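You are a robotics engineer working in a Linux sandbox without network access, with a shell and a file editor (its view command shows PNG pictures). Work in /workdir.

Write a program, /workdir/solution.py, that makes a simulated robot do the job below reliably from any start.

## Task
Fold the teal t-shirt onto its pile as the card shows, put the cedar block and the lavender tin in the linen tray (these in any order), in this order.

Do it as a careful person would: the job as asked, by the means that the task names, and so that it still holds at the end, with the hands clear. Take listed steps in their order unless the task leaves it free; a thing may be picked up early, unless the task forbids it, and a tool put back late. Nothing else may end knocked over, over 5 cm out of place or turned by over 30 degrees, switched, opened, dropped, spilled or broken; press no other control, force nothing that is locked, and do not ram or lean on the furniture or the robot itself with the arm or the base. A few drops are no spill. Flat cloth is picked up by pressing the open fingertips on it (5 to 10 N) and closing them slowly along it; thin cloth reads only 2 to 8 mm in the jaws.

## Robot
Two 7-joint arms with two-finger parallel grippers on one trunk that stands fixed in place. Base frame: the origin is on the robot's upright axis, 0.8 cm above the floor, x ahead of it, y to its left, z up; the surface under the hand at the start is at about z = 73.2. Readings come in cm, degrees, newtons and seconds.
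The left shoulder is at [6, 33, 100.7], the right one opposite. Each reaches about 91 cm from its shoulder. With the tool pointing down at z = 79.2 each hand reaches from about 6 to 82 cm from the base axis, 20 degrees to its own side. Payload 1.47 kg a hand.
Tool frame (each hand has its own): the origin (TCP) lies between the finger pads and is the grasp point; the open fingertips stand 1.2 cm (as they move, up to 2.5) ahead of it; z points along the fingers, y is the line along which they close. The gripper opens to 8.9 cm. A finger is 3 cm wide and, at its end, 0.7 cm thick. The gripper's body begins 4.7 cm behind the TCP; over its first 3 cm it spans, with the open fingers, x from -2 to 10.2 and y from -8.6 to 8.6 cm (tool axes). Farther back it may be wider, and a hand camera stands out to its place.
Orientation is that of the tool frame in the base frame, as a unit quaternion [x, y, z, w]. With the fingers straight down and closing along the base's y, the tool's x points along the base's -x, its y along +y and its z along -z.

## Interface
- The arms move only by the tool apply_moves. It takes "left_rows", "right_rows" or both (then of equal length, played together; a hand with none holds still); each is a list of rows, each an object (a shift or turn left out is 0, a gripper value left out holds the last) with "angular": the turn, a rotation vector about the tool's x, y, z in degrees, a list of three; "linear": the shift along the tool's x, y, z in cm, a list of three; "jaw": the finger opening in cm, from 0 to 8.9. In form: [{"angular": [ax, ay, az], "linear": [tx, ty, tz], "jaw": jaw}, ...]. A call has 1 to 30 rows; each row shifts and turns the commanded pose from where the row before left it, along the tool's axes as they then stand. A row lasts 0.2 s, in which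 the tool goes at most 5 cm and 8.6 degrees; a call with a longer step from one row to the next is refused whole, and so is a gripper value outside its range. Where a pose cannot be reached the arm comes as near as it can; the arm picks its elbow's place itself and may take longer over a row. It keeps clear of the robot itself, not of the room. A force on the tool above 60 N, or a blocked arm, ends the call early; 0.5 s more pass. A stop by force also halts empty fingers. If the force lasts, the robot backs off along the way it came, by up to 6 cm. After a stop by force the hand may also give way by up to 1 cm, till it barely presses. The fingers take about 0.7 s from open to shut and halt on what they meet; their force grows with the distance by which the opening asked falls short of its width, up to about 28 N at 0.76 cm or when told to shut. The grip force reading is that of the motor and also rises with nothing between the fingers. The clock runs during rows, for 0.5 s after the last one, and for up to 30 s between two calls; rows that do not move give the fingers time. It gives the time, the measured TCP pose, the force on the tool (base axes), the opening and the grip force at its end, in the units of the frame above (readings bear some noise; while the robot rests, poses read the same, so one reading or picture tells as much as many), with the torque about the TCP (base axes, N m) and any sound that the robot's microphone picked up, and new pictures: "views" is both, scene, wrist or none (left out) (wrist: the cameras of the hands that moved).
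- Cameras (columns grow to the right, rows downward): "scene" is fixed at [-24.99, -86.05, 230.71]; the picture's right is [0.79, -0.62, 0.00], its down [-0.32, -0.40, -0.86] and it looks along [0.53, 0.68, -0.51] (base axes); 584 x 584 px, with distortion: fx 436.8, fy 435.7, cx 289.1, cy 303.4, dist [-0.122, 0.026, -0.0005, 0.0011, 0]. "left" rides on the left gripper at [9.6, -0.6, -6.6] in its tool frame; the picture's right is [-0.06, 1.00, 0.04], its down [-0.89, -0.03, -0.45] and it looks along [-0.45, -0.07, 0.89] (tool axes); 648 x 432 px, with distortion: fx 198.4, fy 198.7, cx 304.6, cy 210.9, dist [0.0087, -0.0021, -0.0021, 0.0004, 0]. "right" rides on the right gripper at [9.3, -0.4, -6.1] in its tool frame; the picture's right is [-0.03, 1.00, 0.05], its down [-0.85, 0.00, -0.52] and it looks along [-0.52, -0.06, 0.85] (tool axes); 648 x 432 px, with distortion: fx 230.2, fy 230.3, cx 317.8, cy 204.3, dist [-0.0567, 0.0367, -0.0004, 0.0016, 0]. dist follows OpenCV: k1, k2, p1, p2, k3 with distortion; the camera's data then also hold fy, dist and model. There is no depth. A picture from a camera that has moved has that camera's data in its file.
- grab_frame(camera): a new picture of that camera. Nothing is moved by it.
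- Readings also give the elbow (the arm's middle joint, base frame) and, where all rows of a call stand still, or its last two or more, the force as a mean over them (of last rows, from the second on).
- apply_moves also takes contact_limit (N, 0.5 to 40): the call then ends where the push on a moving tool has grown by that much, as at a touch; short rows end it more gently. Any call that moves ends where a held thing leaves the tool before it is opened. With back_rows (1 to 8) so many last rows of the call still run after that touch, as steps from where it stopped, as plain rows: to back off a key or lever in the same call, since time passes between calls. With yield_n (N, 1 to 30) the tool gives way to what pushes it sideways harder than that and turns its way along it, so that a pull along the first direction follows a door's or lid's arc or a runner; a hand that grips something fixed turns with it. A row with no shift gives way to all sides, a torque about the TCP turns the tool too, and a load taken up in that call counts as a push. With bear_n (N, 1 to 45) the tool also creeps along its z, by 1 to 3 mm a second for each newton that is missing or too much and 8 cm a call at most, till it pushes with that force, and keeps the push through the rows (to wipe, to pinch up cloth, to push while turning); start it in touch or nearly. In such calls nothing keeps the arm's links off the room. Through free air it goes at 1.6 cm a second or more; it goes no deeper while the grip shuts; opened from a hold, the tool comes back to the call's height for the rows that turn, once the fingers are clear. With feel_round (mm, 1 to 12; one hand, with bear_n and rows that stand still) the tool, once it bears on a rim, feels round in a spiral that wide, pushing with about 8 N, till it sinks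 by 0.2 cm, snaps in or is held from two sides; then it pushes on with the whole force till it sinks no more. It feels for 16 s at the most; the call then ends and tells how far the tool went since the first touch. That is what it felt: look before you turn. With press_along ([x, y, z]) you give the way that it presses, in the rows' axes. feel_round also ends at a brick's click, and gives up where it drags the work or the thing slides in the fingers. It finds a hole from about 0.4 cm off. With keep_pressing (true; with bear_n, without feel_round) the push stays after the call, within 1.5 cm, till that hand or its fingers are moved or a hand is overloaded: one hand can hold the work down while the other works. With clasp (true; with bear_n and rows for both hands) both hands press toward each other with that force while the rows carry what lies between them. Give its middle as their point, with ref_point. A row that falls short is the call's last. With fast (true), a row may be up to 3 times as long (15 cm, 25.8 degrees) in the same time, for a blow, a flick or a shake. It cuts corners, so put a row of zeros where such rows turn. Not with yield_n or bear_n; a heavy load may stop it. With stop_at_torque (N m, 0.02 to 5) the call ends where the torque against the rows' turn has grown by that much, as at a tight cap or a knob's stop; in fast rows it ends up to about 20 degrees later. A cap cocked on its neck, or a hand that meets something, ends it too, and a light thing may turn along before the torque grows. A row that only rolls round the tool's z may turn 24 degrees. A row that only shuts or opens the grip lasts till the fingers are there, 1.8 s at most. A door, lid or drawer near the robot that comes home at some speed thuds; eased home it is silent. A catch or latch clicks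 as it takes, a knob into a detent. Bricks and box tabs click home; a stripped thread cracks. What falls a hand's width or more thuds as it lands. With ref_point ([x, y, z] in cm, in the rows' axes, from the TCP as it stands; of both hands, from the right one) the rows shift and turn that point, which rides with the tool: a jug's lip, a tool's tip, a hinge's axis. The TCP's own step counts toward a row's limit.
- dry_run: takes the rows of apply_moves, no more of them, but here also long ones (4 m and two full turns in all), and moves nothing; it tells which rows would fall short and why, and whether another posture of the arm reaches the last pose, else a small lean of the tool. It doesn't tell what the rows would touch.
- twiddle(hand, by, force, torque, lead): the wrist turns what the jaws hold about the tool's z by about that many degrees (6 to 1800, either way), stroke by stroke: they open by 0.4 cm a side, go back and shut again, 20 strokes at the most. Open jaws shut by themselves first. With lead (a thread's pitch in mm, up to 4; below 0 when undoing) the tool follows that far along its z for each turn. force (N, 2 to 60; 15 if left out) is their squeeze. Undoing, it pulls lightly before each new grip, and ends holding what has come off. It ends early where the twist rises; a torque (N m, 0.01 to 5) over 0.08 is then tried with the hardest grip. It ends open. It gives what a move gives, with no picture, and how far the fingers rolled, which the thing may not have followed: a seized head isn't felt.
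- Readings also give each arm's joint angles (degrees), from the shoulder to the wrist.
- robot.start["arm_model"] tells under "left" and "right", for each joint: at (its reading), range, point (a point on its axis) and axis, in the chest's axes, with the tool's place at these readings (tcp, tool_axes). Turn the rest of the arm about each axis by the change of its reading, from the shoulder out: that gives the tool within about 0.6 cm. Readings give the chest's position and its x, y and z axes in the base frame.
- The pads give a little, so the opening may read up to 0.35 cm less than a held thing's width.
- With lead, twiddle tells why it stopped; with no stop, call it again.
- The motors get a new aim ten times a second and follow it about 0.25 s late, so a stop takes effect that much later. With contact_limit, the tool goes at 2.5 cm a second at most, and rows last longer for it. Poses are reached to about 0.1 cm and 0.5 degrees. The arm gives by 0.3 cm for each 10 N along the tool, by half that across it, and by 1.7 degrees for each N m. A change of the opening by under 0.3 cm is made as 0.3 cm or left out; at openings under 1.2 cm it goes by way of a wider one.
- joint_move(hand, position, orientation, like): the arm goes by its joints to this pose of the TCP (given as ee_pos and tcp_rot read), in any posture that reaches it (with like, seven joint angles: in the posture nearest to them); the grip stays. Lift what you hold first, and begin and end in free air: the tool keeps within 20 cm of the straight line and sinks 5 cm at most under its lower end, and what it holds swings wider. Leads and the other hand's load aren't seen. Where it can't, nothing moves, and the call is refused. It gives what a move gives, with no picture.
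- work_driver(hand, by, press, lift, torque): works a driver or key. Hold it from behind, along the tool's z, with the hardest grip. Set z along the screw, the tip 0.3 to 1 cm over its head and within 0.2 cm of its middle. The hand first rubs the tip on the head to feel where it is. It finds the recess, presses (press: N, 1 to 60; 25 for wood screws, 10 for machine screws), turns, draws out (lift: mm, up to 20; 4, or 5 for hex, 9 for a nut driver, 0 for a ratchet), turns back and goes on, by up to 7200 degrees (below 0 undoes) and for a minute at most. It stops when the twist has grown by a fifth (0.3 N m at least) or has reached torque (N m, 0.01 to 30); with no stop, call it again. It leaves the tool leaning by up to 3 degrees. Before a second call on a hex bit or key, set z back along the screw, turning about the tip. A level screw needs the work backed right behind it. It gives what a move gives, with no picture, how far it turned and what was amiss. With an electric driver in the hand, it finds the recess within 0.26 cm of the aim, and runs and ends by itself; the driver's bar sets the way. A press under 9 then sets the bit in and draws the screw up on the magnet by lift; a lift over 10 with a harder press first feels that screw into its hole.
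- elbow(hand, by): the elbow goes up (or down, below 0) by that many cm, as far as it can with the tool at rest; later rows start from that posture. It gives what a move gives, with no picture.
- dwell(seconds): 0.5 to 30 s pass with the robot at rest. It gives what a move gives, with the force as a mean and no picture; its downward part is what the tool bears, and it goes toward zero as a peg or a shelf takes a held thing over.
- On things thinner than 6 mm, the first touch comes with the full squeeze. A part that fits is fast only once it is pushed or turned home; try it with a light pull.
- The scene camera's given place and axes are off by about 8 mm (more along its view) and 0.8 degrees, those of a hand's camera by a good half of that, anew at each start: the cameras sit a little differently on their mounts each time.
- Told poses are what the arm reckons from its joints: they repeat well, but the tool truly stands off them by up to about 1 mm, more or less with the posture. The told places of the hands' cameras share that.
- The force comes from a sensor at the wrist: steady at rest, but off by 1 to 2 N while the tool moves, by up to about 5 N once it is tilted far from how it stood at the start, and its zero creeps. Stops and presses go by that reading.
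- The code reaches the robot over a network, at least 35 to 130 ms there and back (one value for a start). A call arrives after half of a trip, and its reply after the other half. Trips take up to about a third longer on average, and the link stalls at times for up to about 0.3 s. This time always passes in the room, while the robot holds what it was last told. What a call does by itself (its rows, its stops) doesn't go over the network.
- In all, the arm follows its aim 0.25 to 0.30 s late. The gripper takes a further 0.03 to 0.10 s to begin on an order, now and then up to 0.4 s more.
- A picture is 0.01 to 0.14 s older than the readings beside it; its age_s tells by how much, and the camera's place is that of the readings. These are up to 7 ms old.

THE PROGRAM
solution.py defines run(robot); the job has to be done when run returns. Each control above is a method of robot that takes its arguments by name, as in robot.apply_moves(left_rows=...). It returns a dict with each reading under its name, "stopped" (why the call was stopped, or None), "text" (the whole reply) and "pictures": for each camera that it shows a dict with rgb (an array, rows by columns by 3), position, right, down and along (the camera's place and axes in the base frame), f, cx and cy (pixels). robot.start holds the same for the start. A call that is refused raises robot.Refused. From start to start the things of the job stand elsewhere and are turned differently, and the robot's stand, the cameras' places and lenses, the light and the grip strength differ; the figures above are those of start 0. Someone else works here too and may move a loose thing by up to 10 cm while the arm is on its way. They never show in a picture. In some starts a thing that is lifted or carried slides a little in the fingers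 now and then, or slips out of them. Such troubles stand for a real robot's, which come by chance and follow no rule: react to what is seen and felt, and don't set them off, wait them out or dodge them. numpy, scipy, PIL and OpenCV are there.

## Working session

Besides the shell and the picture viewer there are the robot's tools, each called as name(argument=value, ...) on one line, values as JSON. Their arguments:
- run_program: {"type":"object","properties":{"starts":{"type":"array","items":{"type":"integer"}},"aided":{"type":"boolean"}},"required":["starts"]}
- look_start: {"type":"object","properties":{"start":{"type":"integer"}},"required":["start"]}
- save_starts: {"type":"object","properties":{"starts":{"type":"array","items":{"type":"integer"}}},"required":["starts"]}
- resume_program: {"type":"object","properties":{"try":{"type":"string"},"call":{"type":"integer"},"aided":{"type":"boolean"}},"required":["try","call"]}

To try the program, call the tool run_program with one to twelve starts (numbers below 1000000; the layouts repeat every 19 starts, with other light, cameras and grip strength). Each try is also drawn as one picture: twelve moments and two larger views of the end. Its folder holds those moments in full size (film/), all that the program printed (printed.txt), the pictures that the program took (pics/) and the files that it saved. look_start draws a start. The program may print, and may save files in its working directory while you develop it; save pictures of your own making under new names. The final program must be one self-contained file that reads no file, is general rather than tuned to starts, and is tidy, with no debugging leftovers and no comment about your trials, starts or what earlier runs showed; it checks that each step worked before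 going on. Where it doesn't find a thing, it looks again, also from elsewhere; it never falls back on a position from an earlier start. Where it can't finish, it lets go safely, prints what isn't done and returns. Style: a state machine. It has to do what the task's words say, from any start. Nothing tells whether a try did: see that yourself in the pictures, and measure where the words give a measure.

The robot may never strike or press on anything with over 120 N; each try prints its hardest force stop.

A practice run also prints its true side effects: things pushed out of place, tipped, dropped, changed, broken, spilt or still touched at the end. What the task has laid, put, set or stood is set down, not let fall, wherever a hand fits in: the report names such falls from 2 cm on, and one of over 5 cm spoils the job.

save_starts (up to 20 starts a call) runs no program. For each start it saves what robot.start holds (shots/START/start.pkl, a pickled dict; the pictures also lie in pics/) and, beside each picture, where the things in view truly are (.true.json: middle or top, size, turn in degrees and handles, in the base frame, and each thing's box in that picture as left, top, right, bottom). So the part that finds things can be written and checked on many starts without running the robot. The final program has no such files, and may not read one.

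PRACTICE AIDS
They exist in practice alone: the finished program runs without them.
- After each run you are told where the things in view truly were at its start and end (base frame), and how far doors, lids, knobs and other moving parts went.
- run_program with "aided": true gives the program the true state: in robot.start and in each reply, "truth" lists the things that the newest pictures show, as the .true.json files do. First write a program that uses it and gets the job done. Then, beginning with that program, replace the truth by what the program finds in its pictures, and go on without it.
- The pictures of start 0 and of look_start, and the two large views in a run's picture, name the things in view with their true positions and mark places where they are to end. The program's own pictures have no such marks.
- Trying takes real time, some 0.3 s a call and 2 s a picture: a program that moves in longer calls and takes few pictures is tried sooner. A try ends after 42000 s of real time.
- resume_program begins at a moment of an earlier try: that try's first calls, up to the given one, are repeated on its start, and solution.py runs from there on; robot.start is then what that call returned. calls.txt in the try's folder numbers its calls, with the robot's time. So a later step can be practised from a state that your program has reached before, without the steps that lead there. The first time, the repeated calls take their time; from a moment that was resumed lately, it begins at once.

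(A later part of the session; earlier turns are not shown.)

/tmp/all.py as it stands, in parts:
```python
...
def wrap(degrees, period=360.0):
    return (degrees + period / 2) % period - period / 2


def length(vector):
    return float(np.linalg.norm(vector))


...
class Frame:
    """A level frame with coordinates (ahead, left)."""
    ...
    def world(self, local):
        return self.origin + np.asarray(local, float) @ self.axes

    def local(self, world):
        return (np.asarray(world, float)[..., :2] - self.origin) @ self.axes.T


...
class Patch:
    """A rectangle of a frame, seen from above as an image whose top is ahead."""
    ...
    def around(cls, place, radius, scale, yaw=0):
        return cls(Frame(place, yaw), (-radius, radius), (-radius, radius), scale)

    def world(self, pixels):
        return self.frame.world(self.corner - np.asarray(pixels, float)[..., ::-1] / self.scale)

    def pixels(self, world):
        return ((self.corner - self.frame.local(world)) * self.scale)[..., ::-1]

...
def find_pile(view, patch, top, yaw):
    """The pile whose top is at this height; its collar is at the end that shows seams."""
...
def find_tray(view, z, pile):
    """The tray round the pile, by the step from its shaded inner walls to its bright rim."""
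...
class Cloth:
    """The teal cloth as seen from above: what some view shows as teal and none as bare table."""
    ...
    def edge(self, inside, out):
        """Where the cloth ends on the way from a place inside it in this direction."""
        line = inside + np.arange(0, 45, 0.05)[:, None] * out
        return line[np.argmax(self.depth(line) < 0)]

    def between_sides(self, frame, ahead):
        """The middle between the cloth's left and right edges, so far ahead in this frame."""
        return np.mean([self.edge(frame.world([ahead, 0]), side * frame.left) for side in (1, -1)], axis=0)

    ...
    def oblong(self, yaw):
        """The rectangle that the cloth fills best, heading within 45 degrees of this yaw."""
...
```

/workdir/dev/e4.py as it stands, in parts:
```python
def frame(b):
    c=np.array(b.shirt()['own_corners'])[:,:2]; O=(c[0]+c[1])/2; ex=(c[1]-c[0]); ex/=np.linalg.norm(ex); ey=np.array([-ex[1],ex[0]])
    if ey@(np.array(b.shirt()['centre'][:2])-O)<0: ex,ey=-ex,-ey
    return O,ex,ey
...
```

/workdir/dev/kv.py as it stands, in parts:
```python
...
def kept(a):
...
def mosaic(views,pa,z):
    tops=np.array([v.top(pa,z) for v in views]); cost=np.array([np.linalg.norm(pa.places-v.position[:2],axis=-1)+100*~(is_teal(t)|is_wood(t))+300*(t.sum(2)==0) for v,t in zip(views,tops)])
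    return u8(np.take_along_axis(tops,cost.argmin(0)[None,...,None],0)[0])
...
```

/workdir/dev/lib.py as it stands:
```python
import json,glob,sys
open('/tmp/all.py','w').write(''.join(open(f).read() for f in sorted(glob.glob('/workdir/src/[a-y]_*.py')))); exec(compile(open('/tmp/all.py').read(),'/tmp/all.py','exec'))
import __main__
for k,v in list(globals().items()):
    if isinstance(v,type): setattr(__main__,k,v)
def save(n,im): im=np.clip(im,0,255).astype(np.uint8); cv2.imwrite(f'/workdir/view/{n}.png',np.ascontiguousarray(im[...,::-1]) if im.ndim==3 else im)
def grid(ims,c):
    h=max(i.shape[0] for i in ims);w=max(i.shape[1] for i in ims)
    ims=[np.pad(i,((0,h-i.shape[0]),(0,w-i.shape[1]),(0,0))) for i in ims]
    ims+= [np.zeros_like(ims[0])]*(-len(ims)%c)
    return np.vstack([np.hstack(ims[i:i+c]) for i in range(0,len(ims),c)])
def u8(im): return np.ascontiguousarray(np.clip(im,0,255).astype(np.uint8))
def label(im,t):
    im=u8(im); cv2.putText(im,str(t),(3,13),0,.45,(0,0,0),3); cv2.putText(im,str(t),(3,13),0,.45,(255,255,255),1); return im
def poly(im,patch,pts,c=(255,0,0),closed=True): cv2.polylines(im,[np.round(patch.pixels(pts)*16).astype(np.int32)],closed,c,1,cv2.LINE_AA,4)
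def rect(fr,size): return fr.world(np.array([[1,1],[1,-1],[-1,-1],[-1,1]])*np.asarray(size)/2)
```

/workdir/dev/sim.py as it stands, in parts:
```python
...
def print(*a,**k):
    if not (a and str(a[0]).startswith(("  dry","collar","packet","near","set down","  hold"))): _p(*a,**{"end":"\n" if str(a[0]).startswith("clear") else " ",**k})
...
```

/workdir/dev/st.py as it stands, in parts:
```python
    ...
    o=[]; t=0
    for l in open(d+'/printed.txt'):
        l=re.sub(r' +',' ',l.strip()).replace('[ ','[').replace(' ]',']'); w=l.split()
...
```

View /workdir/runs/031_start318/film.png

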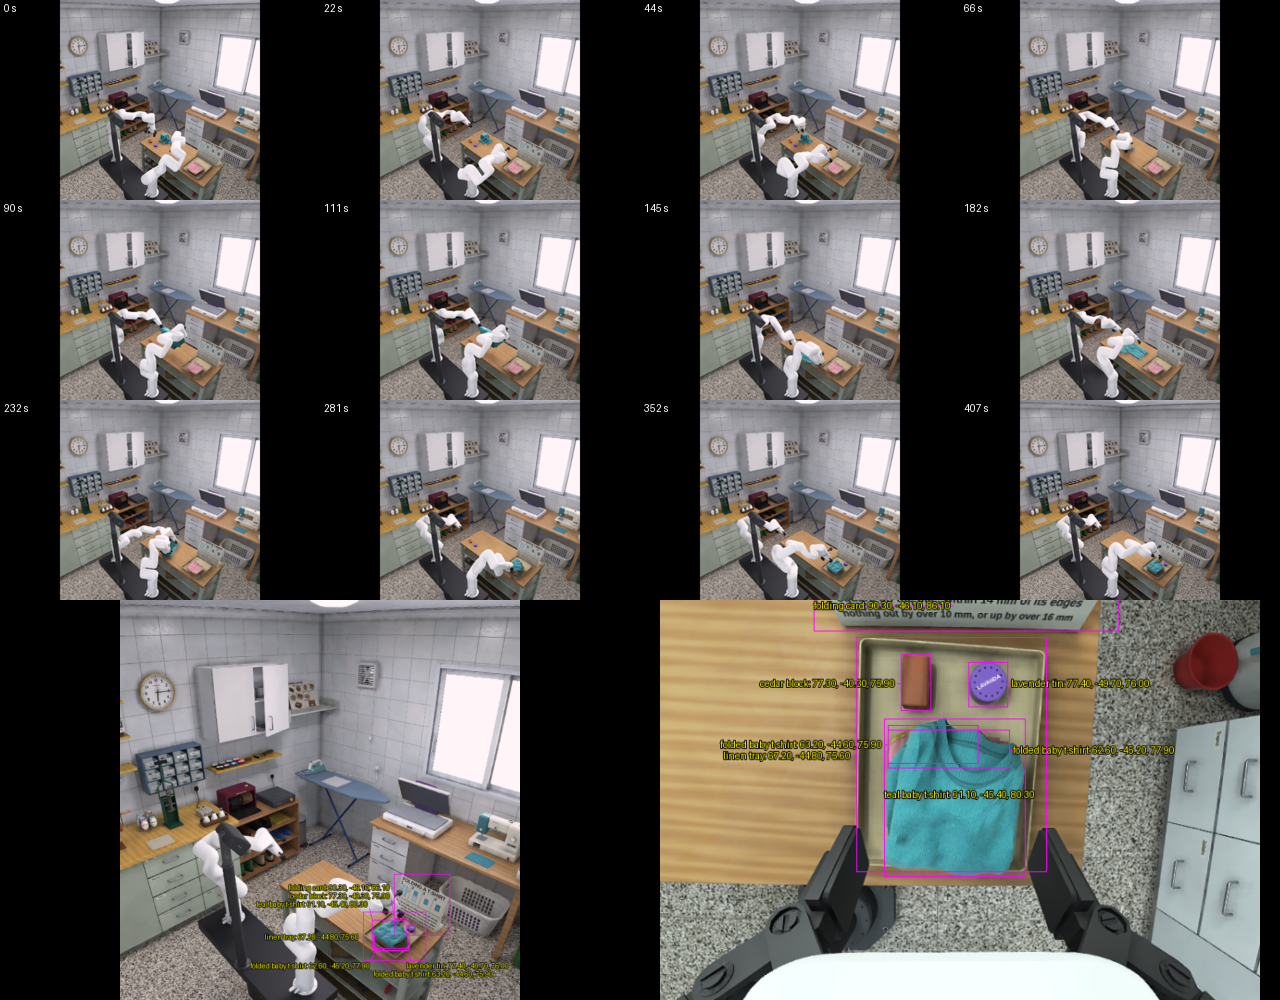

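```bash
cd /workdir/dev; python3 - <<'EOF'
from kv import *
n,k=kept('31_318/down@-1:')[0]
for t in k[3]:
    if 'shirt' in t['name'] or 'tray' in t['name']: print(t)
EOF
```

```text
{'name': 'teal baby t-shirt', 'centre': [61.1, -45.4, 80.3], 'corners': [[54.2, -52.2, 80.6], [69.5, -52.7, 79.3], [70.5, -40.9, 81.5], [54.8, -37.6, 80.1]], 'top_z': 82.1, 'own_corners': [[70.1, -42.7, 80.3], [69.7, -48.0, 80.0], [61.1, -41.3, 79.9], [62.8, -51.4, 80.9]], 'lies_open': 0.27, 'neck': [69.9, -48.2, 80.2]}
{'name': 'linen tray', 'top': [67.2, -44.8, 74.9], 'size': [23.3, 29.3], 'yaw': -91.0}
{'name': 'folded baby t-shirt', 'centre': [62.6, -45.2, 77.9], 'size': [16.3, 17.8, 2.0], 'yaw': -90.0, 'tilt': 0, 'foot_top_z': [76.9, 78.9]}
{'name': 'folded baby t-shirt', 'centre': [63.2, -44.6, 75.9], 'size': [16.3, 17.8, 2.0], 'yaw': -93.0, 'tilt': 0, 'foot_top_z': [74.9, 76.9]}
{'name': 'linen tray', 'centre': [67.2, -44.8, 75.6], 'size': [23.9, 29.9, 2.2], 'yaw': -91.0, 'tilt': 0, 'foot_top_z': [74.5, 76.7]}
```

```bash
cd /workdir/runs && grep -a -n "STATE fetch" -A12 031_start316/printed.txt | cut -c1-200; grep -a -B12 -A3 "Hitch" 031_start316/printed.txt 031_start321/printed.txt | cut -c1-220 | sed 's/031_start//; s/printed.txt//'
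```

```text
205:STATE fetch t 329.7
206-  fetch n7 dt2.4 t332 r2736 | l [46.7 44.9 96.4] F0 8.88 q[ -6 -28 -12 149   6  30 -23] | r [ 57.9 -24.1  82.5] F1 5.0 q[ 32  20 -24 112  11  49  -8] 
207-  fetch n23 dt2.9 t335 r2778 | l [46.7 44.9 96.4] F0 8.88 q[ -6 -27 -12 149   6  30 -23] | r [ 58.  -24.   78.6] F2 5.0 q[ 31  24 -22 113  13  44  -9] STOP stopped in row 12 (right hand): the forc
208-  squeeze n8 dt3.7 t339 r2875 | l [46.7 44.9 96.4] F0 8.88 q[ -6 -27 -12 149   6  30 -23] | r [ 57.9 -24.   78.7] F7 0.8 q[ 31  24 -22 114  13  43  -9] 
209-  carry n14 dt4.2 t343 r2976 | l [46.7 44.9 96.4] F0 8.88 q[ -6 -27 -12 149   6  30 -23] | r [ 57.8 -23.9 117.4] F1 0.76 q[ 32 -11 -21 101   0  60  -9] 
210-  trail n17 dt4.7 t348 r3063 | l [46.7 44.9 96.4] F0 8.88 q[ -6 -27 -12 149   6  30 -23] | r [66.3 23.4 75.2] F1 0.72 q[ 42  66   2  63  27   9 -36] 
211-  let_go n7 dt2.2 t350 r3087 | l [46.7 44.9 96.4] F0 8.88 q[ -6 -27 -12 149   6  30 -23] | r [66.3 23.4 81.3] F1 2.96 q[ 43  58   0  66  26  13 -33] 
212-STATE inspect t 349.8
213-  lift_hands n2 dt1.1 t351 r3088 | l [46.7 44.8 96.4] F0 8.88 q[ -6 -27 -12 149   6  30 -23] | r [66.3 19.4 88.5] F1 2.96 q[ 39  45   1  77  26  16 -35] 
214-  look n9 dt2.5 t353 r3090 | l [ 54.1  24.3 102.6] F0 8.88 q[-11 -24  22 139  -3  25  19] | r [ 56.3  -3.6 102.6] F1 8.88 q[111  -6 -74 116 -43  38  59] 
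215-  keep 21 cloth
216-  TRUE top 5.4
217-STATE untangle t 353.4
--
505:STATE fetch t 803.8
506-  fetch n7 dt2.4 t806 r6092 | l [46.7 44.9 96.4] F0 8.88 q[ 29 -38 -46 147 -33  36   5] | r [ 57.1 -24.8  82.4] F1 5.0 q[ 30  18 -22 115   9  47  -6] 
507-  fetch n23 dt3.1 t809 r6114 | l [46.7 44.9 96.4] F0 8.88 q[ 29 -38 -46 147 -33  36   5] | r [ 57.3 -24.7  78.6] F2 5.0 q[ 31  23 -23 116  13  42  -8] STOP stopped in row 12 (right hand): the forc
508-  squeeze n8 dt7.9 t817 r6237 | l [46.7 44.9 96.4] F0 8.88 q[ 29 -38 -46 147 -33  36   5] | r [ 57.2 -24.7  78.7] F6 0.84 q[ 31  23 -23 116  12  42  -8] 
509-  carry n14 dt3.4 t821 r6276 | l [46.7 44.9 96.4] F0 8.88 q[ 29 -38 -46 147 -33  36   5] | r [ 57.2 -24.8 117.5] F1 0.8 q[ 35 -13 -24 102  -1  60  -8] 
510-  trail n17 dt4.0 t825 r6316 | l [46.7 44.9 96.4] F0 8.88 q[ 29 -38 -46 147 -33  36   5] | r [66.5 23.4 75.3] F1 0.76 q[ 42  66   3  63  27   9 -35] 
511-  let_go n7 dt2.4 t827 r6334 | l [46.7 44.9 96.4] F0 8.88 q[ 29 -38 -46 147 -33  36   5] | r [66.3 23.4 81. ] F1 3.04 q[ 43  59   0  66  26  13 -32] 
512-STATE inspect t 827.0
513-  lift_hands n2 dt1.1 t828 r6336 | l [46.7 44.9 96.4] F0 8.88 q[ 29 -38 -46 147 -33  36   5] | r [66.4 19.3 88.5] F1 3.04 q[ 41  45   0  77  28  17 -36] 
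514-  look n9 dt2.6 t831 r6338 | l [ 54.1  24.3 102.7] F0 8.88 q[ 31 -22 -17 138 -35  31  42] | r [ 56.3  -3.6 102.7] F1 8.88 q[111  -7 -74 116 -42  38  58] 
515-  keep 44 cloth
516-  TRUE top 5.7
517-STATE untangle t 830.7
316/-  look n3 dt1.6 t1053 r7441 | l [46.7 44.9 96.4] F0 8.88 q[ 31 -40 -48 147 -36  37   8] | r [ 61.8 -26.4  92.4] F1 8.84 q[-37   4  44 127 -10  20  10] 
316/-  keep 58 down
316/-stowed {}
316/-  look n5 dt1.7 t1055 r7443 | l [42.3 36.3 92.3] F0 8.88 q[ 23 -44 -31 162 -41  32  28] | r [ 46.8 -35.1  96.4] F2 8.84 q[-30 -34  26 151  31  34 -27] 
316/-  keep 59 down
316/-STATE pick t 1054.6
316/-  pick n1 dt0.9 t1056 r7444 | l [42.3 36.3 92.3] F0 8.88 q[ 23 -44 -32 162 -41  32  28] | r [ 46.8 -35.1  96.4] F1 8.84 q[-30 -34  26 151  30  34 -25] 
316/-  look n6 dt1.9 t1057 r7446 | l [55.7 36.6 80.5] F0 8.88 q[ 43  24 -50 119  25  46 -18] | r [ 46.8 -35.2  96.4] F1 8.84 q[-30 -35  26 151  30  34 -25] 
316/-  keep 60 near
316/-near left [55.5 36.8] 0 [5.5 5.5] ([55.6, 36.9, 74.4], 17.0)
316/-  pick n1 dt0.9 t1058 r7447 | l [55.5 36.8 77.2] F0 8.28 q[ 39  28 -46 120  29  43 -20] | r [ 46.7 -35.2  96.4] F1 8.84 q[-30 -35  26 151  30  34 -25] 
316/-  pick n7 dt2.0 t1060 r7449 | l [55.5 36.8 74.5] F1 8.28 q[ 37  31 -42 120  32  40 -22] | r [ 46.7 -35.2  96.4] F1 8.84 q[-30 -35  26 151  30  34 -25] STOP stopped in row 7 (left hand): the force
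316/:Hitch in pick: the fingers came down on the lavender tin
316/-  recover n6 dt1.8 t1062 r7451 | l [55.4 36.7 88.5] F1 8.28 q[ 46  13 -54 116  13  56  -9] | r [ 46.8 -35.1  96.4] F1 8.84 q[-30 -35  26 151  30  34 -25] 
316/-  recover n4 dt1.4 t1064 r7452 | l [55.5 36.7 88.4] F0 8.28 q[ 46  14 -54 116  13  56  -9] | r [ 46.8 -35.1  96.4] F1 8.84 q[-30 -35  26 151  30  34 -25] 
316/-STATE take_stock t 1063.5
--
321/-stowed {}
321/-  look n5 dt1.7 t333 r2761 | l [41.1 27.7 93.8] F1 8.88 q[ 15 -43  -5 163 -17  32  23] | r [ 46.7 -40.1  98. ] F1 8.88 q[ 19 -36 -29 149 -21  34   4] 
321/-  keep 23 down
321/-STATE pick t 332.7
321/-  pick n3 dt1.3 t334 r2763 | l [46.7 40.  97.9] F2 8.88 q[ 14 -34 -25 149 -15  34   0] | r [ 46.8 -40.1  98. ] F1 8.88 q[ 19 -36 -29 149 -21  34   4] 
321/-  look n16 dt3.9 t338 r2765 | l [46.7 40.  97.9] F1 8.88 q[ 14 -34 -24 149 -16  34   1] | r [49.8 21.9 82. ] F1 8.88 q[ 49  35   2 100  -4  11   3] 
321/-  keep 24 near
321/-near right [54.5 27.4] 0 [5.2 5.2] ([54.3, 27.7, 76.0], -17.0)
321/-  pick n2 dt1.3 t339 r2768 | l [46.7 40.  97.9] F2 8.88 q[ 14 -34 -24 149 -16  34   1] | r [53.7 26.6 78.7] F1 8.01 q[49 50  2 80 -4 16  3] 
321/-  pick n7 dt2.0 t341 r2769 | l [46.7 40.  98. ] F2 8.88 q[ 14 -34 -24 149 -16  34   1] | r [53.8 26.6 75.5] F1 8.01 q[49 54  1 79 -4 13  3] 
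321/-  pick n6 dt2.9 t344 r2771 | l [46.7 40.  98. ] F2 8.88 q[ 14 -34 -24 149 -16  34   1] | r [53.8 26.6 75.3] F1 0.0 q[49 54  2 79 -4 13  2] 
321/-  bring n3 dt1.2 t345 r2772 | l [46.7 40.  98. ] F2 8.88 q[ 14 -34 -24 149 -16  34   1] | r [53.8 26.6 79.1] F1 0.0 q[48 50  2 80 -4 17  2] 
321/:Hitch in pick: the lavender tin is not in the fingers
321/-  recover n4 dt1.4 t347 r2773 | l [46.7 40.  98. ] F1 8.88 q[ 14 -34 -24 149 -16  34   1] | r [53.8 26.6 79.2] F1 0.0 q[48 50  2 80 -4 17  2] 
321/-  recover n6 dt1.8 t348 r2775 | l [46.7 40.  98. ] F1 8.88 q[ 14 -34 -24 149 -16  34   1] | r [53.8 26.6 89.9] F1 4.0 q[48 40  4 78 -4 29  1] 
321/-STATE take_stock t 348.5
```

```bash
cd /workdir/dev && python3 - <<'EOF'
from kv import *
for s in range(311,323):
  last={}
  for n,k in kept(f'31_{s}/:'):
    if len(k)!=4 or not k[3] or not isinstance(k[3][0],dict): continue
    i=0
    for t in k[3]:
        if 'teal' in t['name']: continue
        key=t['name']+('top' if 'top' in t else '')+(str(round(t['centre'][2])) if 'folded' in t['name'] else '')
        c=np.array(t.get('centre',t.get('top')))
        if key in last and length(c-last[key])>0.15 and ('near' not in n): print(n,key,last[key],c)
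        last[key]=c
    if 'near' in n: break
EOF
```

```text
316/44_cloth linen traytop [ 67.4 -25.2  73.7] [ 67.6 -26.   73.7]
316/44_cloth folded baby t-shirt77 [ 62.7 -26.   76.7] [ 62.9 -26.8  76.7]
316/44_cloth folded baby t-shirt75 [ 63.2 -25.3  74.7] [ 63.4 -26.1  74.7]
316/44_cloth linen tray [ 67.4 -25.2  74.4] [ 67.6 -26.   74.4]
316/56_down folded baby t-shirt77 [ 62.9 -26.8  76.7] [ 62.5 -26.8  76.7]
316/56_down folded baby t-shirt75 [ 63.4 -26.1  74.7] [ 63.  -26.2  74.7]
```

```bash
cd /workdir/dev && python3 - <<'EOF'
from kv import *
for n,k in kept(f'31_316/:'):
    if len(k)!=4 or not k[3] or not isinstance(k[3][0],dict): continue
    print(n,[(t.get('top'),t['yaw']) for t in k[3] if 'tray' in t['name'] and 'top' in t],[t['centre'] for t in k[3] if 'folded' in t['name']])
EOF
sed -n 478,504p ../runs/031_start316/printed.txt | cut -c1-200
```

```text
316/02_down [([67.4, -25.2, 73.7], -87.0)] [[62.7, -26.0, 76.7], [63.2, -25.3, 74.7]]
316/03_down [([67.4, -25.2, 73.7], -87.0)] [[62.7, -26.0, 76.7], [63.2, -25.3, 74.7]]
316/04_down [([67.4, -25.2, 73.7], -87.0)] [[62.7, -26.0, 76.7], [63.2, -25.3, 74.7]]
316/05_down [([67.4, -25.2, 73.7], -87.0)] [[62.7, -26.0, 76.7], [63.2, -25.3, 74.7]]
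316/06_cloth [([67.4, -25.2, 73.7], -87.0)] [[62.7, -26.0, 76.7], [63.2, -25.3, 74.7]]
316/07_trail [([67.4, -25.2, 73.7], -87.0)] [[62.7, -26.0, 76.7], [63.2, -25.3, 74.7]]
316/08_trail [([67.4, -25.2, 73.7], -87.0)] [[62.7, -26.0, 76.7], [63.2, -25.3, 74.7]]
316/09_cloth [([67.4, -25.2, 73.7], -87.0)] [[62.7, -26.0, 76.7], [63.2, -25.3, 74.7]]
316/10_cloth [([67.4, -25.2, 73.7], -87.0)] [[62.7, -26.0, 76.7], [63.2, -25.3, 74.7]]
316/11_cloth [([67.4, -25.2, 73.7], -87.0)] [[62.7, -26.0, 76.7], [63.2, -25.3, 74.7]]
316/12_cloth [([67.4, -25.2, 73.7], -87.0)] [[62.7, -26.0, 76.7], [63.2, -25.3, 74.7]]
316/13_cloth [([67.4, -25.2, 73.7], -87.0)] [[62.7, -26.0, 76.7], [63.2, -25.3, 74.7]]
316/14_cloth [([67.4, -25.2, 73.7], -87.0)] [[62.7, -26.0, 76.7], [63.2, -25.3, 74.7]]
316/15_cloth [([67.4, -25.2, 73.7], -87.0)] [[62.7, -26.0, 76.7], [63.2, -25.3, 74.7]]
316/16_cloth [([67.4, -25.2, 73.7], -87.0)] [[62.7, -26.0, 76.7], [63.2, -25.3, 74.7]]
316/17_cloth [] [[62.7, -26.0, 76.7], [63.2, -25.3, 74.7]]
316/18_down [([67.4, -25.2, 73.7], -87.0)] [[62.7, -26.0, 76.7], [63.2, -25.3, 74.7]]
316/19_down [([67.4, -25.2, 73.7], -87.0)] [[62.7, -26.0, 76.7], [63.2, -25.3, 74.7]]
316/21_cloth [([67.4, -25.2, 73.7], -87.0)] [[62.7, -26.0, 76.7], [63.2, -25.3, 74.7]]
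316/22_trail [([67.4, -25.2, 73.7], -87.0)] [[62.7, -26.0, 76.7], [63.2, -25.3, 74.7]]
316/23_trail [([67.4, -25.2, 73.7], -87.0)] [[62.7, -26.0, 76.7], [63.2, -25.3, 74.7]]
316/24_cloth [([67.4, -25.2, 73.7], -87.0)] [[62.7, -26.0, 76.7], [63.2, -25.3, 74.7]]
316/25_trail [([67.4, -25.2, 73.7], -87.0)] [[62.7, -26.0, 76.7], [63.2, -25.3, 74.7]]
316/26_cloth [([67.4, -25.2, 73.7], -87.0)] [[62.7, -26.0, 76.7], [63.2, -25.3, 74.7]]
316/27_cloth [([67.4, -25.2, 73.7], -87.0)] [[62.7, -26.0, 76.7], [63.2, -25.3, 74.7]]
316/28_cloth [([67.4, -25.2, 73.7], -87.0)] [[62.7, -26.0, 76.7], [63.2, -25.3, 74.7]]
316/29_cloth [([67.4, -25.2, 73.7], -87.0)] [[62.7, -26.0, 76.7], [63.2, -25.3, 74.7]]
316/30_cloth [([67.4, -25.2, 73.7], -87.0)] [[62.7, -26.0, 76.7], [63.2, -25.3, 74.7]]
316/31_cloth [([67.4, -25.2, 73.7], -87.0)] [[62.7, -26.0, 76.7], [63.2, -25.3, 74.7]]
316/32_trail [([67.4, -25.2, 73.7], -87.0)] [[62.7, -26.0, 76.7], [63.2, -25.3, 74.7]]
316/33_cloth [([67.4, -25.2, 73.7], -87.0)] [[62.7, -26.0, 76.7], [63.2, -25.3, 74.7]]
316/34_cloth [([67.4, -25.2, 73.7], -87.0)] [[62.7, -26.0, 76.7], [63.2, -25.3, 74.7]]
316/35_cloth [([67.4, -25.2, 73.7], -87.0)] [[62.7, -26.0, 76.7], [63.2, -25.3, 74.7]]
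316/36_cloth [([67.4, -25.2, 73.7], -87.0)] [[62.7, -26.0, 76.7], [63.2, -25.3, 74.7]]
316/37_cloth [([67.4, -25.2, 73.7], -87.0)] [[62.7, -26.0, 76.7], [63.2, -25.3, 74.7]]
316/38_cloth [] [[62.7, -26.0, 76.7], [63.2, -25.3, 74.7]]
316/39_down [([67.4, -25.2, 73.7], -87.0)] [[62.7, -26.0, 76.7], [63.2, -25.3, 74.7]]
316/40_down [([67.4, -25.2, 73.7], -87.0)] [[62.7, -26.0, 76.7], [63.2, -25.3, 74.7]]
316/42_down [([67.4, -25.2, 73.7], -87.0)] [[62.7, -26.0, 76.7], [63.2, -25.3, 74.7]]
316/44_cloth [([67.6, -26.0, 73.7], -86.0)] [[62.9, -26.8, 76.7], [63.4, -26.1, 74.7]]
316/45_trail [([67.6, -26.0, 73.7], -86.0)] [[62.9, -26.8, 76.7], [63.4, -26.1, 74.7]]
316/46_trail [([67.6, -26.0, 73.7], -86.0)] [[62.9, -26.8, 76.7], [63.4, -26.1, 74.7]]
316/47_cloth [([67.6, -26.0, 73.7], -86.0)] [[62.9, -26.8, 76.7], [63.4, -26.1, 74.7]]
316/48_cloth [([67.6, -26.0, 73.7], -86.0)] [[62.9, -26.8, 76.7], [63.4, -26.1, 74.7]]
316/49_cloth [([67.6, -26.0, 73.7], -86.0)] [[62.9, -26.8, 76.7], [63.4, -26.1, 74.7]]
316/50_cloth [([67.6, -26.0, 73.7], -86.0)] [[62.9, -26.8, 76.7], [63.4, -26.1, 74.7]]
316/51_cloth [([67.6, -26.0, 73.7], -86.0)] [[62.9, -26.8, 76.7], [63.4, -26.1, 74.7]]
316/52_cloth [] [[62.9, -26.8, 76.7], [63.4, -26.1, 74.7]]
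316/53_down [([67.6, -26.0, 73.7], -86.0)] [[62.9, -26.8, 76.7], [63.4, -26.1, 74.7]]
316/54_down [([67.6, -26.0, 73.7], -86.0)] [[62.9, -26.8, 76.7], [63.4, -26.1, 74.7]]
316/56_down [([67.6, -26.0, 73.7], -86.0)] [[62.5, -26.8, 76.7], [63.0, -26.2, 74.7]]
316/58_down [([67.6, -26.0, 73.7], -86.0)] [[62.5, -26.8, 76.7], [63.0, -26.2, 74.7]]
316/59_down [([67.6, -26.0, 73.7], -86.0)] [[62.5, -26.8, 76.7], [63.0, -26.2, 74.7]]
316/60_near [] [[62.5, -26.8, 76.7], [63.0, -26.2, 74.7]]
316/61_down [] [[62.5, -26.8, 76.7], [63.0, -26.2, 74.7]]
316/62_down [] [[62.5, -26.8, 76.7], [63.0, -26.2, 74.7]]
316/63_near [] [[62.5, -26.8, 76.7], [63.0, -26.2, 74.7]]
316/64_near [] [[62.5, -26.8, 76.7], [63.0, -26.2, 74.7]]
316/65_down [] [[62.5, -26.8, 76.7], [63.0, -26.2, 74.7]]
316/66_down [] [[62.5, -26.8, 76.7], [63.0, -26.2, 74.7]]
316/67_near [] [[62.5, -26.8, 76.7], [63.0, -26.2, 74.7]]
316/68_near [([67.6, -26.0, 73.7], -86.0)] [[62.5, -26.8, 76.7], [63.0, -26.2, 74.7]]
316/69_down [([67.6, -25.9, 73.7], -86.0)] [[62.5, -26.8, 76.7], [63.1, -26.2, 74.7]]
  smooth n5 dt2.0 t776 r5910 | l [46.7 44.9 96.4] F0 8.88 q[ 29 -38 -46 147 -33  36   5] | r [ 56.4 -24.6  80.3] F1 6.4 q[ 30  19 -22 117  10  44   0] 
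  smooth n6 dt1.8 t778 r5926 | l [46.7 44.9 96.4] F0 8.88 q[ 29 -38 -46 147 -33  36   5] | r [ 56.5 -24.7  78.3] F3 6.43 q[ 29  22 -21 118  11  41  -1] 
  smooth n1 dt1.6 t780 r5935 | l [46.7 44.9 96.4] F0 8.88 q[ 29 -38 -46 147 -33  36   5] | r [ 56.5 -24.5  82.6] F1 6.4 q[ 30  17 -22 116   9  47   0] 
  smooth n2 dt1.1 t781 r5938 | l [46.7 44.9 96.4] F0 8.88 q[ 29 -38 -46 147 -33  36   5] | r [ 56.6 -28.1  80.4] F1 6.4 q[ 28  19 -24 117  11  44  -5] 
  smooth n6 dt1.8 t783 r5954 | l [46.7 44.9 96.4] F0 8.88 q[ 29 -38 -46 147 -33  36   5] | r [ 56.7 -28.2  78.2] F4 6.43 q[ 28  22 -23 118  12  41  -6] 
  smooth n1 dt0.9 t784 r5962 | l [46.7 44.9 96.4] F0 8.88 q[ 29 -38 -46 147 -33  36   5] | r [ 56.6 -28.2  82.6] F1 6.4 q[ 29  16 -24 117   9  47  -4] 
  smooth n3 dt1.2 t785 r5965 | l [46.7 44.9 96.4] F0 8.88 q[ 29 -38 -46 147 -33  36   5] | r [ 60.4 -24.3  80.4] F1 6.4 q[ 28  26 -21 107  12  48  -2] 
  smooth n6 dt1.8 t787 r5982 | l [46.7 44.9 96.4] F0 8.88 q[ 29 -38 -46 147 -33  36   5] | r [ 60.5 -24.4  78.3] F4 6.43 q[ 28  28 -20 108  13  45  -3] 
  smooth n1 dt0.9 t788 r5991 | l [46.7 44.9 96.4] F0 8.88 q[ 29 -38 -46 147 -33  36   5] | r [ 60.4 -24.4  82.6] F1 6.4 q[ 28  24 -21 106  11  51  -1] 
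  smooth n2 dt1.2 t789 r5995 | l [46.7 44.9 96.4] F0 8.88 q[ 29 -38 -46 147 -33  36   5] | r [ 60.6 -28.   80.3] F1 6.4 q[ 26  26 -23 108  14  48  -7] 
  smooth n6 dt2.2 t791 r6017 | l [46.7 44.9 96.4] F0 8.88 q[ 29 -38 -46 147 -33  36   5] | r [ 60.7 -28.   78.3] F3 6.43 q[ 26  28 -22 108  15  45  -8] STOP stopped in row 6 (right hand): the force on
  smooth n1 dt1.0 t792 r6026 | l [46.7 44.9 96.4] F0 8.88 q[ 29 -38 -46 147 -33  36   5] | r [ 60.6 -28.   82.7] F1 6.4 q[ 27  24 -24 107  12  51  -6] 
  smooth n3 dt1.3 t793 r6031 | l [46.7 44.9 96.4] F0 8.88 q[ 29 -38 -46 147 -33  36   5] | r [ 64.4 -24.2  80.3] F1 6.4 q[ 26  33 -21  96  14  52  -3] 
  smooth n6 dt1.8 t795 r6047 | l [46.7 44.9 96.4] F0 8.88 q[ 29 -38 -46 147 -33  36   5] | r [ 64.5 -24.1  78.3] F2 6.4 q[ 25  35 -20  97  15  49  -4] 
  smooth n1 dt0.9 t796 r6055 | l [46.7 44.9 96.4] F0 8.88 q[ 29 -38 -46 147 -33  36   5] | r [ 64.4 -24.2  82.8] F1 6.4 q[ 26  31 -21  95  13  55  -3] 
  smooth n2 dt1.1 t797 r6061 | l [46.7 44.9 96.4] F0 8.88 q[ 29 -38 -46 147 -33  36   5] | r [ 64.6 -27.9  80.3] F1 6.4 q[ 22  33 -21  97  14  52  -7] 
  smooth n6 dt1.8 t799 r6077 | l [46.7 44.9 96.4] F0 8.88 q[ 29 -38 -46 147 -33  36   5] | r [ 64.7 -27.7  78.2] F3 6.4 q[ 22  35 -20  97  15  49  -7] 
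  smooth n1 dt1.6 t800 r6087 | l [46.7 44.9 96.4] F0 8.88 q[ 29 -38 -46 147 -33  36   5] | r [ 64.6 -27.8  82.7] F1 6.4 q[ 24  31 -23  96  14  55  -7] 
STATE check_stack t 800.5
  lift_hands n2 dt1.7 t802 r6088 | l [46.7 44.9 96.4] F0 8.88 q[ 29 -38 -46 147 -33  36   5] | r [ 64.6 -31.7  88.4] F1 6.4 q[ 22  27 -25  93  12  62  -9] 
  look n5 dt1.6 t804 r6090 | l [46.7 44.9 96.4] F0 8.88 q[ 29 -38 -46 147 -33  36   5] | r [ 57.3 -26.5  94.5] F1 8.88 q[ 32  -7 -24 135 -10  23  10] 
  keep 42 down
  keep 43 final
on pile [-9.8 -7.1] [8.  6.8] [17.6 13.8] 0.92 yaw 2
  TRUE top 7.7
  corners [[-8.8, 6.3], [-8.9, -6.5], [6.7, -6.4], [6.8, 6.3]] neck [7.3 0.3]
NOTE neck 0.14 -0.0 pink 2 out 0.7
```

```bash
cd /workdir/dev && cat > fw.py <<'EOF'
"""fw.py RUN: measures of the final packets against the true pile"""
from kv import *
r=sys.argv[1]; ims=[]
for d in sorted(glob.glob(f'/workdir/runs/{int(r):03d}_start*'),key=lambda d:int(d.split('start')[1])):
    s=d.split('start')[1]
    ks=kept(f'{r}_{s}/down+final')
    for i,(n,k) in enumerate(ks):
        if 'final' not in n: continue
        if os.environ.get('ALL')!='1' and any('final' in m for m,_ in ks[i+1:]): continue
        T=ks[i-1][1][3]; piles=[t for m,q in ks[:i] if q[3] for t in q[3] if 'folded' in t['name']]
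        top=max(t['centre'][2] for t in piles); p=[t for t in piles if t['centre'][2]>top-.5][-1]
        teal=[t for t in T if 'teal' in t['name']][0]
        f=Frame(p['centre'],p['yaw']+90); zt=p['foot_top_z'][1]
        cl=Cloth(k[0],Patch.around(f.origin,30,8),zt+1.5); rim=f.local(cl.rim); ob=cl.oblong(f.yaw)
        L=[f.local(cl.edge(f.world([a,0]),f.left))[1] for a in (-7,-3,1,5)]; R=[f.local(cl.edge(f.world([a,0]),-f.left))[1] for a in (-7,-3,1,5)]
        N=[f.local(cl.edge(f.world([0,a]),-f.ahead))[0] for a in (5,0,-5)]
        print(n,'L',np.array(L),'R',np.array(R),'W',np.array(L)-R,'near',np.array(N),'far',round(rim[:,0].max(),1),'neck',f.local(teal['neck']),'box',ob.size,'top',round(teal['top_z']-zt,1),'mid',round(teal['centre'][2]-zt,1))
        pa=Patch(f,(-12,12),(-12,12),14); im=u8(k[0][0].top(pa,zt+1.5)); poly(im,pa,f.world([(8.9,8.15),(8.9,-8.15),(-8.9,-8.15),(-8.9,8.15)]),(255,255,0))
        for q in teal['corners']+[teal['neck']]: cv2.circle(im,tuple(pa.pixels(np.array(q[:2])).astype(int).tolist()),3,(255,0,0),-1)
        ims.append(label(im,n))
        if len(ims)<2:
            im=u8(ks[1][1][0][0].top(pa,zt-.7)); poly(im,pa,f.world([(8.9,8.15),(8.9,-8.15),(-8.9,-8.15),(-8.9,8.15)]),(255,255,0)); ims.insert(0,im)
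save('a',grid(ims,5))
EOF
python3 fw.py 31; grep -a -h "^z " ../runs/031_*/printed.txt | cut -c1-150
```

```text
311/34_final L [7.3 7.5 7.8 7.8] R [-7.1 -7.6 -7.  -7. ] W [14.4 15.1 14.8 14.8] near [-9.2 -9.4 -9.4] far 8.3 neck [ 7.  -0.2] box [17.8 15.4] top 2.9 mid 1.1
312/21_final L [7.4 7.3 7.  6.4] R [-7.5 -7.6 -7.7 -8.1] W [14.9 14.9 14.7 14.5] near [-9.3 -9.6 -9.7] far 8.5 neck [ 7.  -0.4] box [18.4 15.2] top 3.3 mid 1.3
313/19_final L [7.5 7.5 7.4 7.2] R [-6.5 -6.6 -6.6 -6.3] W [14.  14.1 14.1 13.6] near [-8.4 -8.6 -8.2] far 8.7 neck [7.7 0.7] box [17.3 14.2] top 3.0 mid 1.2
314/22_final L [8.  7.7 8.1 8. ] R [-7.2 -7.3 -6.9 -6.6] W [15.2 15.  15.  14.6] near [-9.4 -9.3 -9.2] far 8.9 neck [ 7.6 -0. ] box [18.5 15.4] top 2.9 mid 1.2
315/22_final L [6.6 7.  6.6 6.1] R [-7.6 -8.3 -8.6 -8.6] W [14.2 15.2 15.2 14.7] near [-8.3 -8.8 -8.9] far 9.7 neck [ 7.8 -1.8] box [18.1 15.2] top 2.7 mid 1.2
316/57_final L [7.2 6.6 6.8 7. ] R [-7.9 -7.8 -8.3 -8.6] W [15.1 14.4 15.1 15.5] near [-8.2 -8.9 -9. ] far 8.8 neck [ 7.9 -0.6] box [17.7 15.5] top 3.1 mid 1.1
317/24_final L [7.3 7.4 7.2 7.3] R [-6.9 -7.2 -7.3 -7.2] W [14.2 14.6 14.6 14.4] near [-9.3 -8.8 -8.7] far 8.4 neck [ 7.6 -0.8] box [17.6 14.8] top 2.9 mid 1.3
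318/21_final L [7.9 7.5 7.5 6.4] R [-8.  -8.2 -8.5 -8. ] W [15.8 15.7 15.9 14.3] near [-8.9 -9.1 -9.2] far 9.1 neck [ 7.2 -3. ] box [18.3 16.3] top 3.2 mid 1.4
319/19_final L [7.2 7.2 6.8 6.4] R [-6.1 -7.2 -7.7 -7.9] W [13.3 14.4 14.5 14.3] near [ -8.7  -9.7 -10.3] far 8.5 neck [ 7.1 -0.9] box [17.9 14.4] top 3.4 mid 1.2
320/19_final L [6.7 7.8 7.9 7.9] R [-6.1 -6.6 -6.7 -7.1] W [12.8 14.4 14.6 15.1] near [-9.8 -9.8 -9.7] far 7.7 neck [6.5 0.6] box [17.6 15.1] top 3.1 mid 1.2
321/21_final L [6.6 6.1 5.6 5.2] R [-8.5 -8.8 -8.9 -8.9] W [15.1 14.9 14.5 14.1] near [-8.7 -9.2 -9.3] far 8.6 neck [ 7.3 -1.6] box [17.7 15. ] top 2.7 mid 1.2
322/31_final L [6.6 6.6 7.3 7.4] R [-7.5 -7.7 -7.7 -7.8] W [14.1 14.3 15.  15.3] near [-8.6 -9.  -9.1] far 8.5 neck [ 7.7 -0.1] box [17.9 15.2] top 3.1 mid 1.2
z 74.8 work [49.2 -2.1] -1.5 room -31.0 25.4 pile [ 61.8 -44.9] -11.0 [17.2 16. ] [61.1 26. ] [59.5 36. ]
z 73.52 work [48.6 -0.7] 6.0 room -30.0 21.7 pile [ 67.3 -41.9] 8.0 [17.2 15.9] [55.3 24.9] [53.1 35. ]
z 74.56 work [49.8  0.2] -2.5 room -25.6 21.3 pile [ 61.4 -39.5] -4.5 [16.9 15.8] [62.9 24. ] [60.2 39.3]
z 73.08 work [50.1  2.6] -6.5 room -24.0 22.8 pile [ 58.5 -35. ] -7.5 [17.2 16.1] [63.3 27. ] [63.3 38.3]
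z 74.26 work [49.1 -8.3] -3.5 room -31.0 21.1 pile [ 59.6 -53.6] -8.0 [17.1 15.9] [60.  15.2] [61.1 29.2]
z 73.45 work [47.4  9.7] 4.5 room -24.0 23.3 pile [ 62.6 -26.1] 3.0 [16.9 15.6] [55.6 36.8] [52.6 52.6]
z 74.43 work [48.1  0.4] -3.0 room -24.3 23.2 pile [ 60.9 -38.6] -3.5 [16.9 15.8] [55.8 26.2] [59.9 39. ]
z 74.53 work [48.1 -5.8] 0.5 room -26.7 21.0 pile [ 62.4 -45.3] -1.5 [17.1 15.9] [58.5 18.3] [58.7 30.2]
z 74.28 work [51.1  7.2] 5.0 room -24.0 25.3 pile [ 67.8 -27.7] 0.5 [17.1 15.9] [60.9 36.5] [57.4 45.1]
z 73.18 work [48.9 -0.7] 6.5 room -27.5 24.7 pile [ 66.9 -39.6] 7.5 [17.2 15.9] [59.8 28.4] [51.9 40.5]
z 75.02 work [48.3 -0.1] 1.0 room -28.8 24.8 pile [ 63.6 -42.3] 1.5 [17.2 16. ] [54.4 27.8] [56.1 38.9]
z 74.34 work [51.  -0.4] 5.5 room -30.3 22.1 pile [ 69.2 -42.2] 1.5 [16.9 15.7] [56.6 25.4] [56.4 33.8]
```

View /workdir/view/a.png

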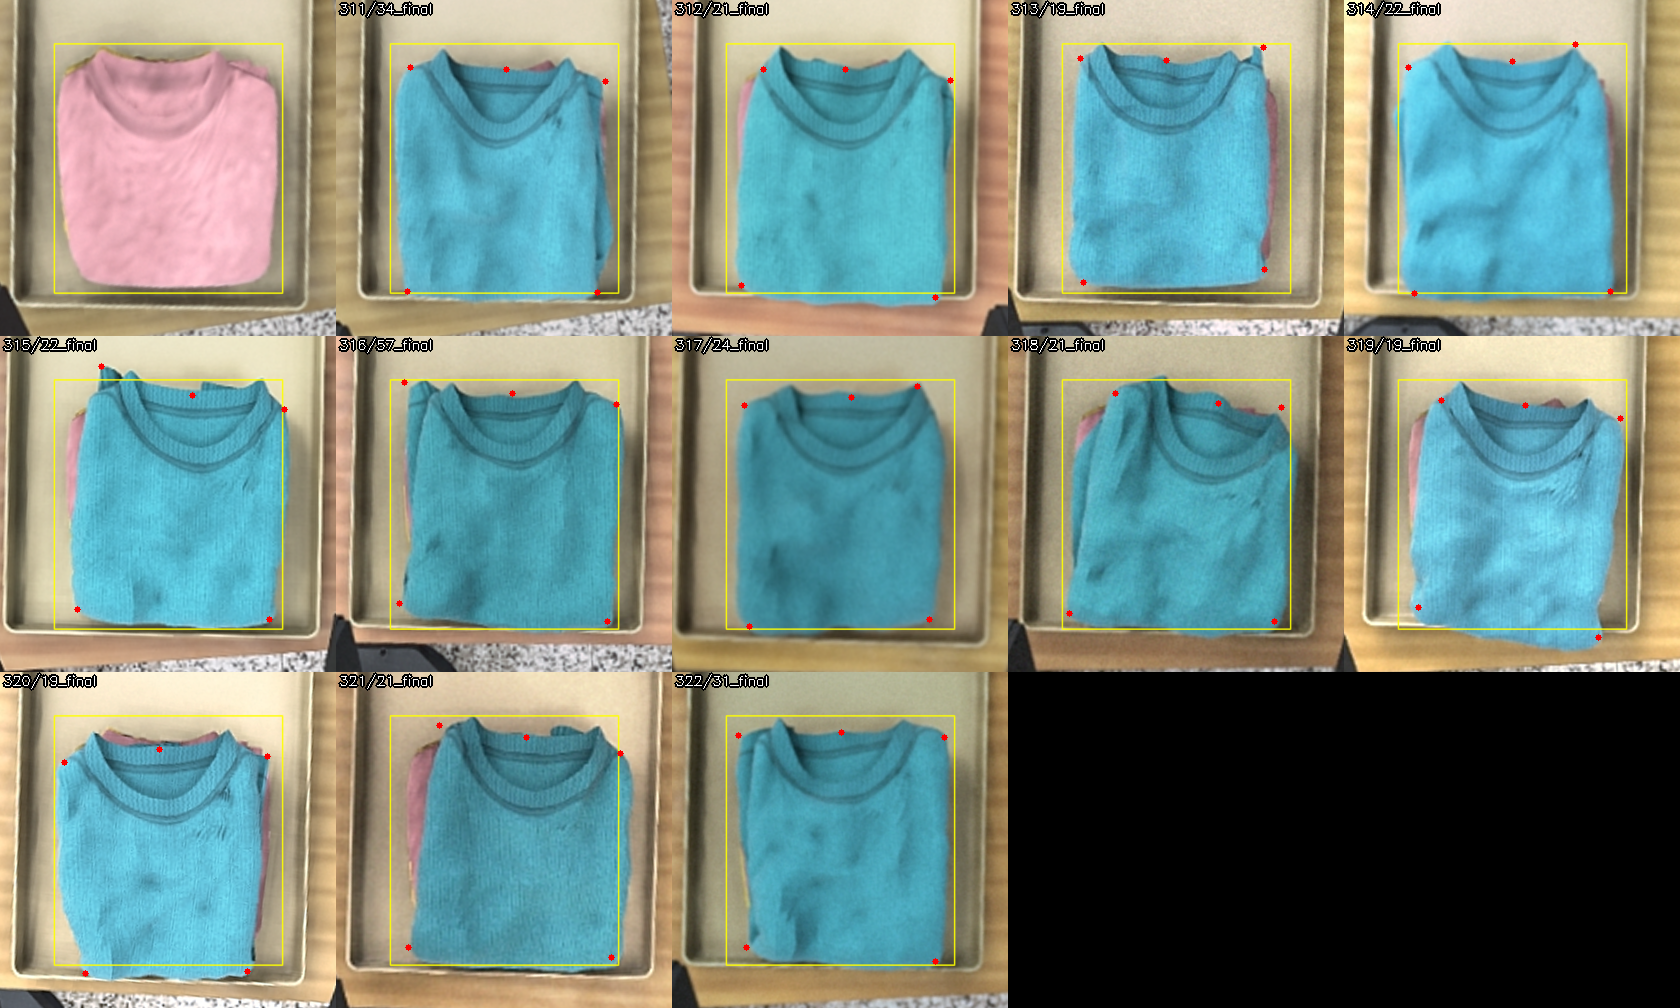

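```bash
cd /workdir/dev && cat > fx.py <<'EOF'
"""fx.py RUN..: the packet before the lift against the result"""
from kv import *
import re
ims=[]; rows=[]
for r in sys.argv[1:]:
  for d in sorted(glob.glob(f'/workdir/runs/{int(r):03d}_start*'),key=lambda d:int(d.split('start')[1])):
    s=d.split('start')[1]
    ks=kept(f'{r}_{s}/down+final+cloth')
    for i,(n,k) in enumerate(ks):
        if 'final' not in n or 'cloth' not in ks[i-3][0]: continue
        views,work,z,T0=ks[i-3][1]; c0=Cloth(views,Patch(work,(-5,48),(-70,70),5),z+.3); ob=c0.oblong(work.yaw); g=ob.frame
        mids=[g.local(c0.between_sides(g,a))[1] for a in (-6,-3,1,5)]
        t0=[t for t in T0 if 'teal' in t['name']][0]
        T=ks[i-1][1][3]; piles=[t for m,q in ks[:i] if q[3] for t in q[3] if 'folded' in t['name']]
        top=max(t['centre'][2] for t in piles); p=[t for t in piles if t['centre'][2]>top-.5][-1]
        teal=[t for t in T if 'teal' in t['name']][0]
        f=Frame(p['centre'],p['yaw']+90); zt=p['foot_top_z'][1]
        v=ks[i-2][1][0][0]; zz=ks[i-2][1][2]; pl=find_pile(v,Patch.around(f.origin,22,8),zz+4.4,work.yaw); tr=find_tray(v,zz,pl); py=pl.frame.yaw+np.clip(wrap(tr.frame.yaw-pl.frame.yaw,180),-3,3)
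        cl=Cloth(k[0],Patch.around(f.origin,30,8),zt+1.5)
        m=[f.local(cl.between_sides(f,a))[1] for a in (-6,-3,1,5)]
        print(r,n,'yaw0',round(wrap(g.yaw)),'len',ob.size[0].round(1),'before',np.array(mids),'neck',g.local(t0['neck']),'| pile err',f.local(pl.frame.origin),round(wrap(pl.frame.yaw-f.yaw),1),round(wrap(py-f.yaw),1),'| after',np.array(m),'neck',f.local(teal['neck']),'near',f.local(cl.edge(f.origin,-f.ahead))[0].round(1), 'pileY',f.origin)
        pa=Patch(g,(-12,12),(-12,12),10); ims.append(label(mosaic(views,pa,z+.3)[:,::-1].copy(),n)); pa=Patch(f,(-12,12),(-12,12),10); ims.append(u8(k[0][0].top(pa,zt+1.5)))
save('a',grid(ims,8))
EOF
python3 fx.py 31
```

```text
31 311/32_final yaw0 15 len 17.4 before [-0.1  0.  -0.  -0.3] neck [6.1 0.6] | pile err [-0.1 -0. ] 2.0 -1.0 | after [-0.1  0.1  0.4  0.4] neck [ 7.5 -0.2] near -9.4 pileY [ 61.9 -44.9]
31 312/19_final yaw0 -16 len 18.5 before [-0.1  0.1  0.2  0.2] neck [5.5 0.2] | pile err [-0.2 -0.1] 1.5 -1.0 | after [-0.1 -0.2 -0.4 -0.9] neck [ 7.6 -0.7] near -9.2 pileY [ 67.5 -41.8]
31 313/17_final yaw0 20 len 18.0 before [-0.1 -0.1  0.  -0. ] neck [ 6.3 -0.4] | pile err [-0.1  0. ] 1.0 -1.5 | after [0.6 0.5 0.5 0.4] neck [8.1 0.8] near -8.7 pileY [ 61.5 -39.5]
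31 314/20_final yaw0 15 len 17.6 before [-0.  0.  0. -0.] neck [6.  0.1] | pile err [-0.3  0.1] 1.0 -1.5 | after [0.5 0.4 0.6 0.8] neck [7.9 0.1] near -9.2 pileY [ 58.8 -35.1]
31 315/20_final yaw0 -22 len 17.7 before [ 0.  -0.  -0.1  0.1] neck [5.9 0.2] | pile err [-0.1 -0.1] 1.5 -1.0 | after [-0.5 -0.5 -0.9 -1.2] neck [ 8.2 -1.8] near -8.6 pileY [ 59.7 -53.6]
31 316/20_final yaw0 26 len 16.5 before [-0.3  0.1  0.1 -0.4] neck [ 7.1 -1.5] | pile err [-0.1 -0.1] 1.0 -1.0 | after [-0.2  0.2  0.3  0.4] neck [7.5 0.9] near -8.8 pileY [ 62.7 -26. ]
31 316/41_final yaw0 -18 len 17.4 before [ 0.   0.  -0.  -0.2] neck [6. 0.] | pile err [-0.2 -0.1] 1.5 -1.0 | after [-0.3 -0.4 -0.3 -0.2] neck [ 7.4 -0.1] near -9.2 pileY [ 62.7 -26. ]
31 316/55_final yaw0 -16 len 17.5 before [-0.  -0.1 -0.2  0. ] neck [ 6.6 -0.9] | pile err [-0.1 -0.1] 1.5 -1.5 | after [-0.3 -0.8 -0.8 -0.8] neck [ 7.9 -0.4] near -8.8 pileY [ 62.9 -26.8]
31 317/22_final yaw0 18 len 17.7 before [-0.1 -0.  -0.   0. ] neck [5.9 1. ] | pile err [-0. -0.] 0.0 -1.5 | after [0.3 0.4 0.2 0.2] neck [ 7.9 -0.9] near -8.7 pileY [ 60.9 -38.5]
31 318/19_final yaw0 21 len 17.9 before [-0.   0.3  0.2  0.3] neck [6.3 1.6] | pile err [-0.2 -0.1] 1.0 -1.5 | after [-0.  -0.5 -0.4 -0.8] neck [ 7.9 -2.8] near -8.7 pileY [ 62.6 -45.2]
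31 319/17_final yaw0 -22 len 18.2 before [-0.  -0.1 -0.1 -0.1] neck [ 5.8 -0. ] | pile err [-0.2  0.1] 0.5 -1.5 | after [ 0.4 -0.2 -0.4 -0.6] neck [ 7.4 -1.1] near -9.2 pileY [ 68.  -27.7]
31 320/17_final yaw0 -19 len 17.7 before [ 0.   0.2 -0.1  0.1] neck [5.3 0.2] | pile err [-0. -0.] 0.5 -1.5 | after [0.1 0.3 0.3 0.1] neck [6.8 0.3] near -9.0 pileY [ 66.9 -39.5]
31 321/19_final yaw0 -22 len 18.2 before [-0.   0.   0.4  0. ] neck [5.5 0.3] | pile err [-0.3 -0.4] 1.0 -1.5 | after [-1.2 -1.3 -1.5 -1.8] neck [ 7.8 -1.5] near -9.1 pileY [ 63.9 -41.9]
31 322/29_final yaw0 -13 len 17.9 before [ 0.  -0.  -0.1 -0. ] neck [ 6.6 -0.1] | pile err [-0.  -0.1] 0.5 -1.0 | after [-0.6 -0.7 -0.6 -0.5] neck [ 8.  -0.4] near -8.5 pileY [ 69.3 -42.1]
```

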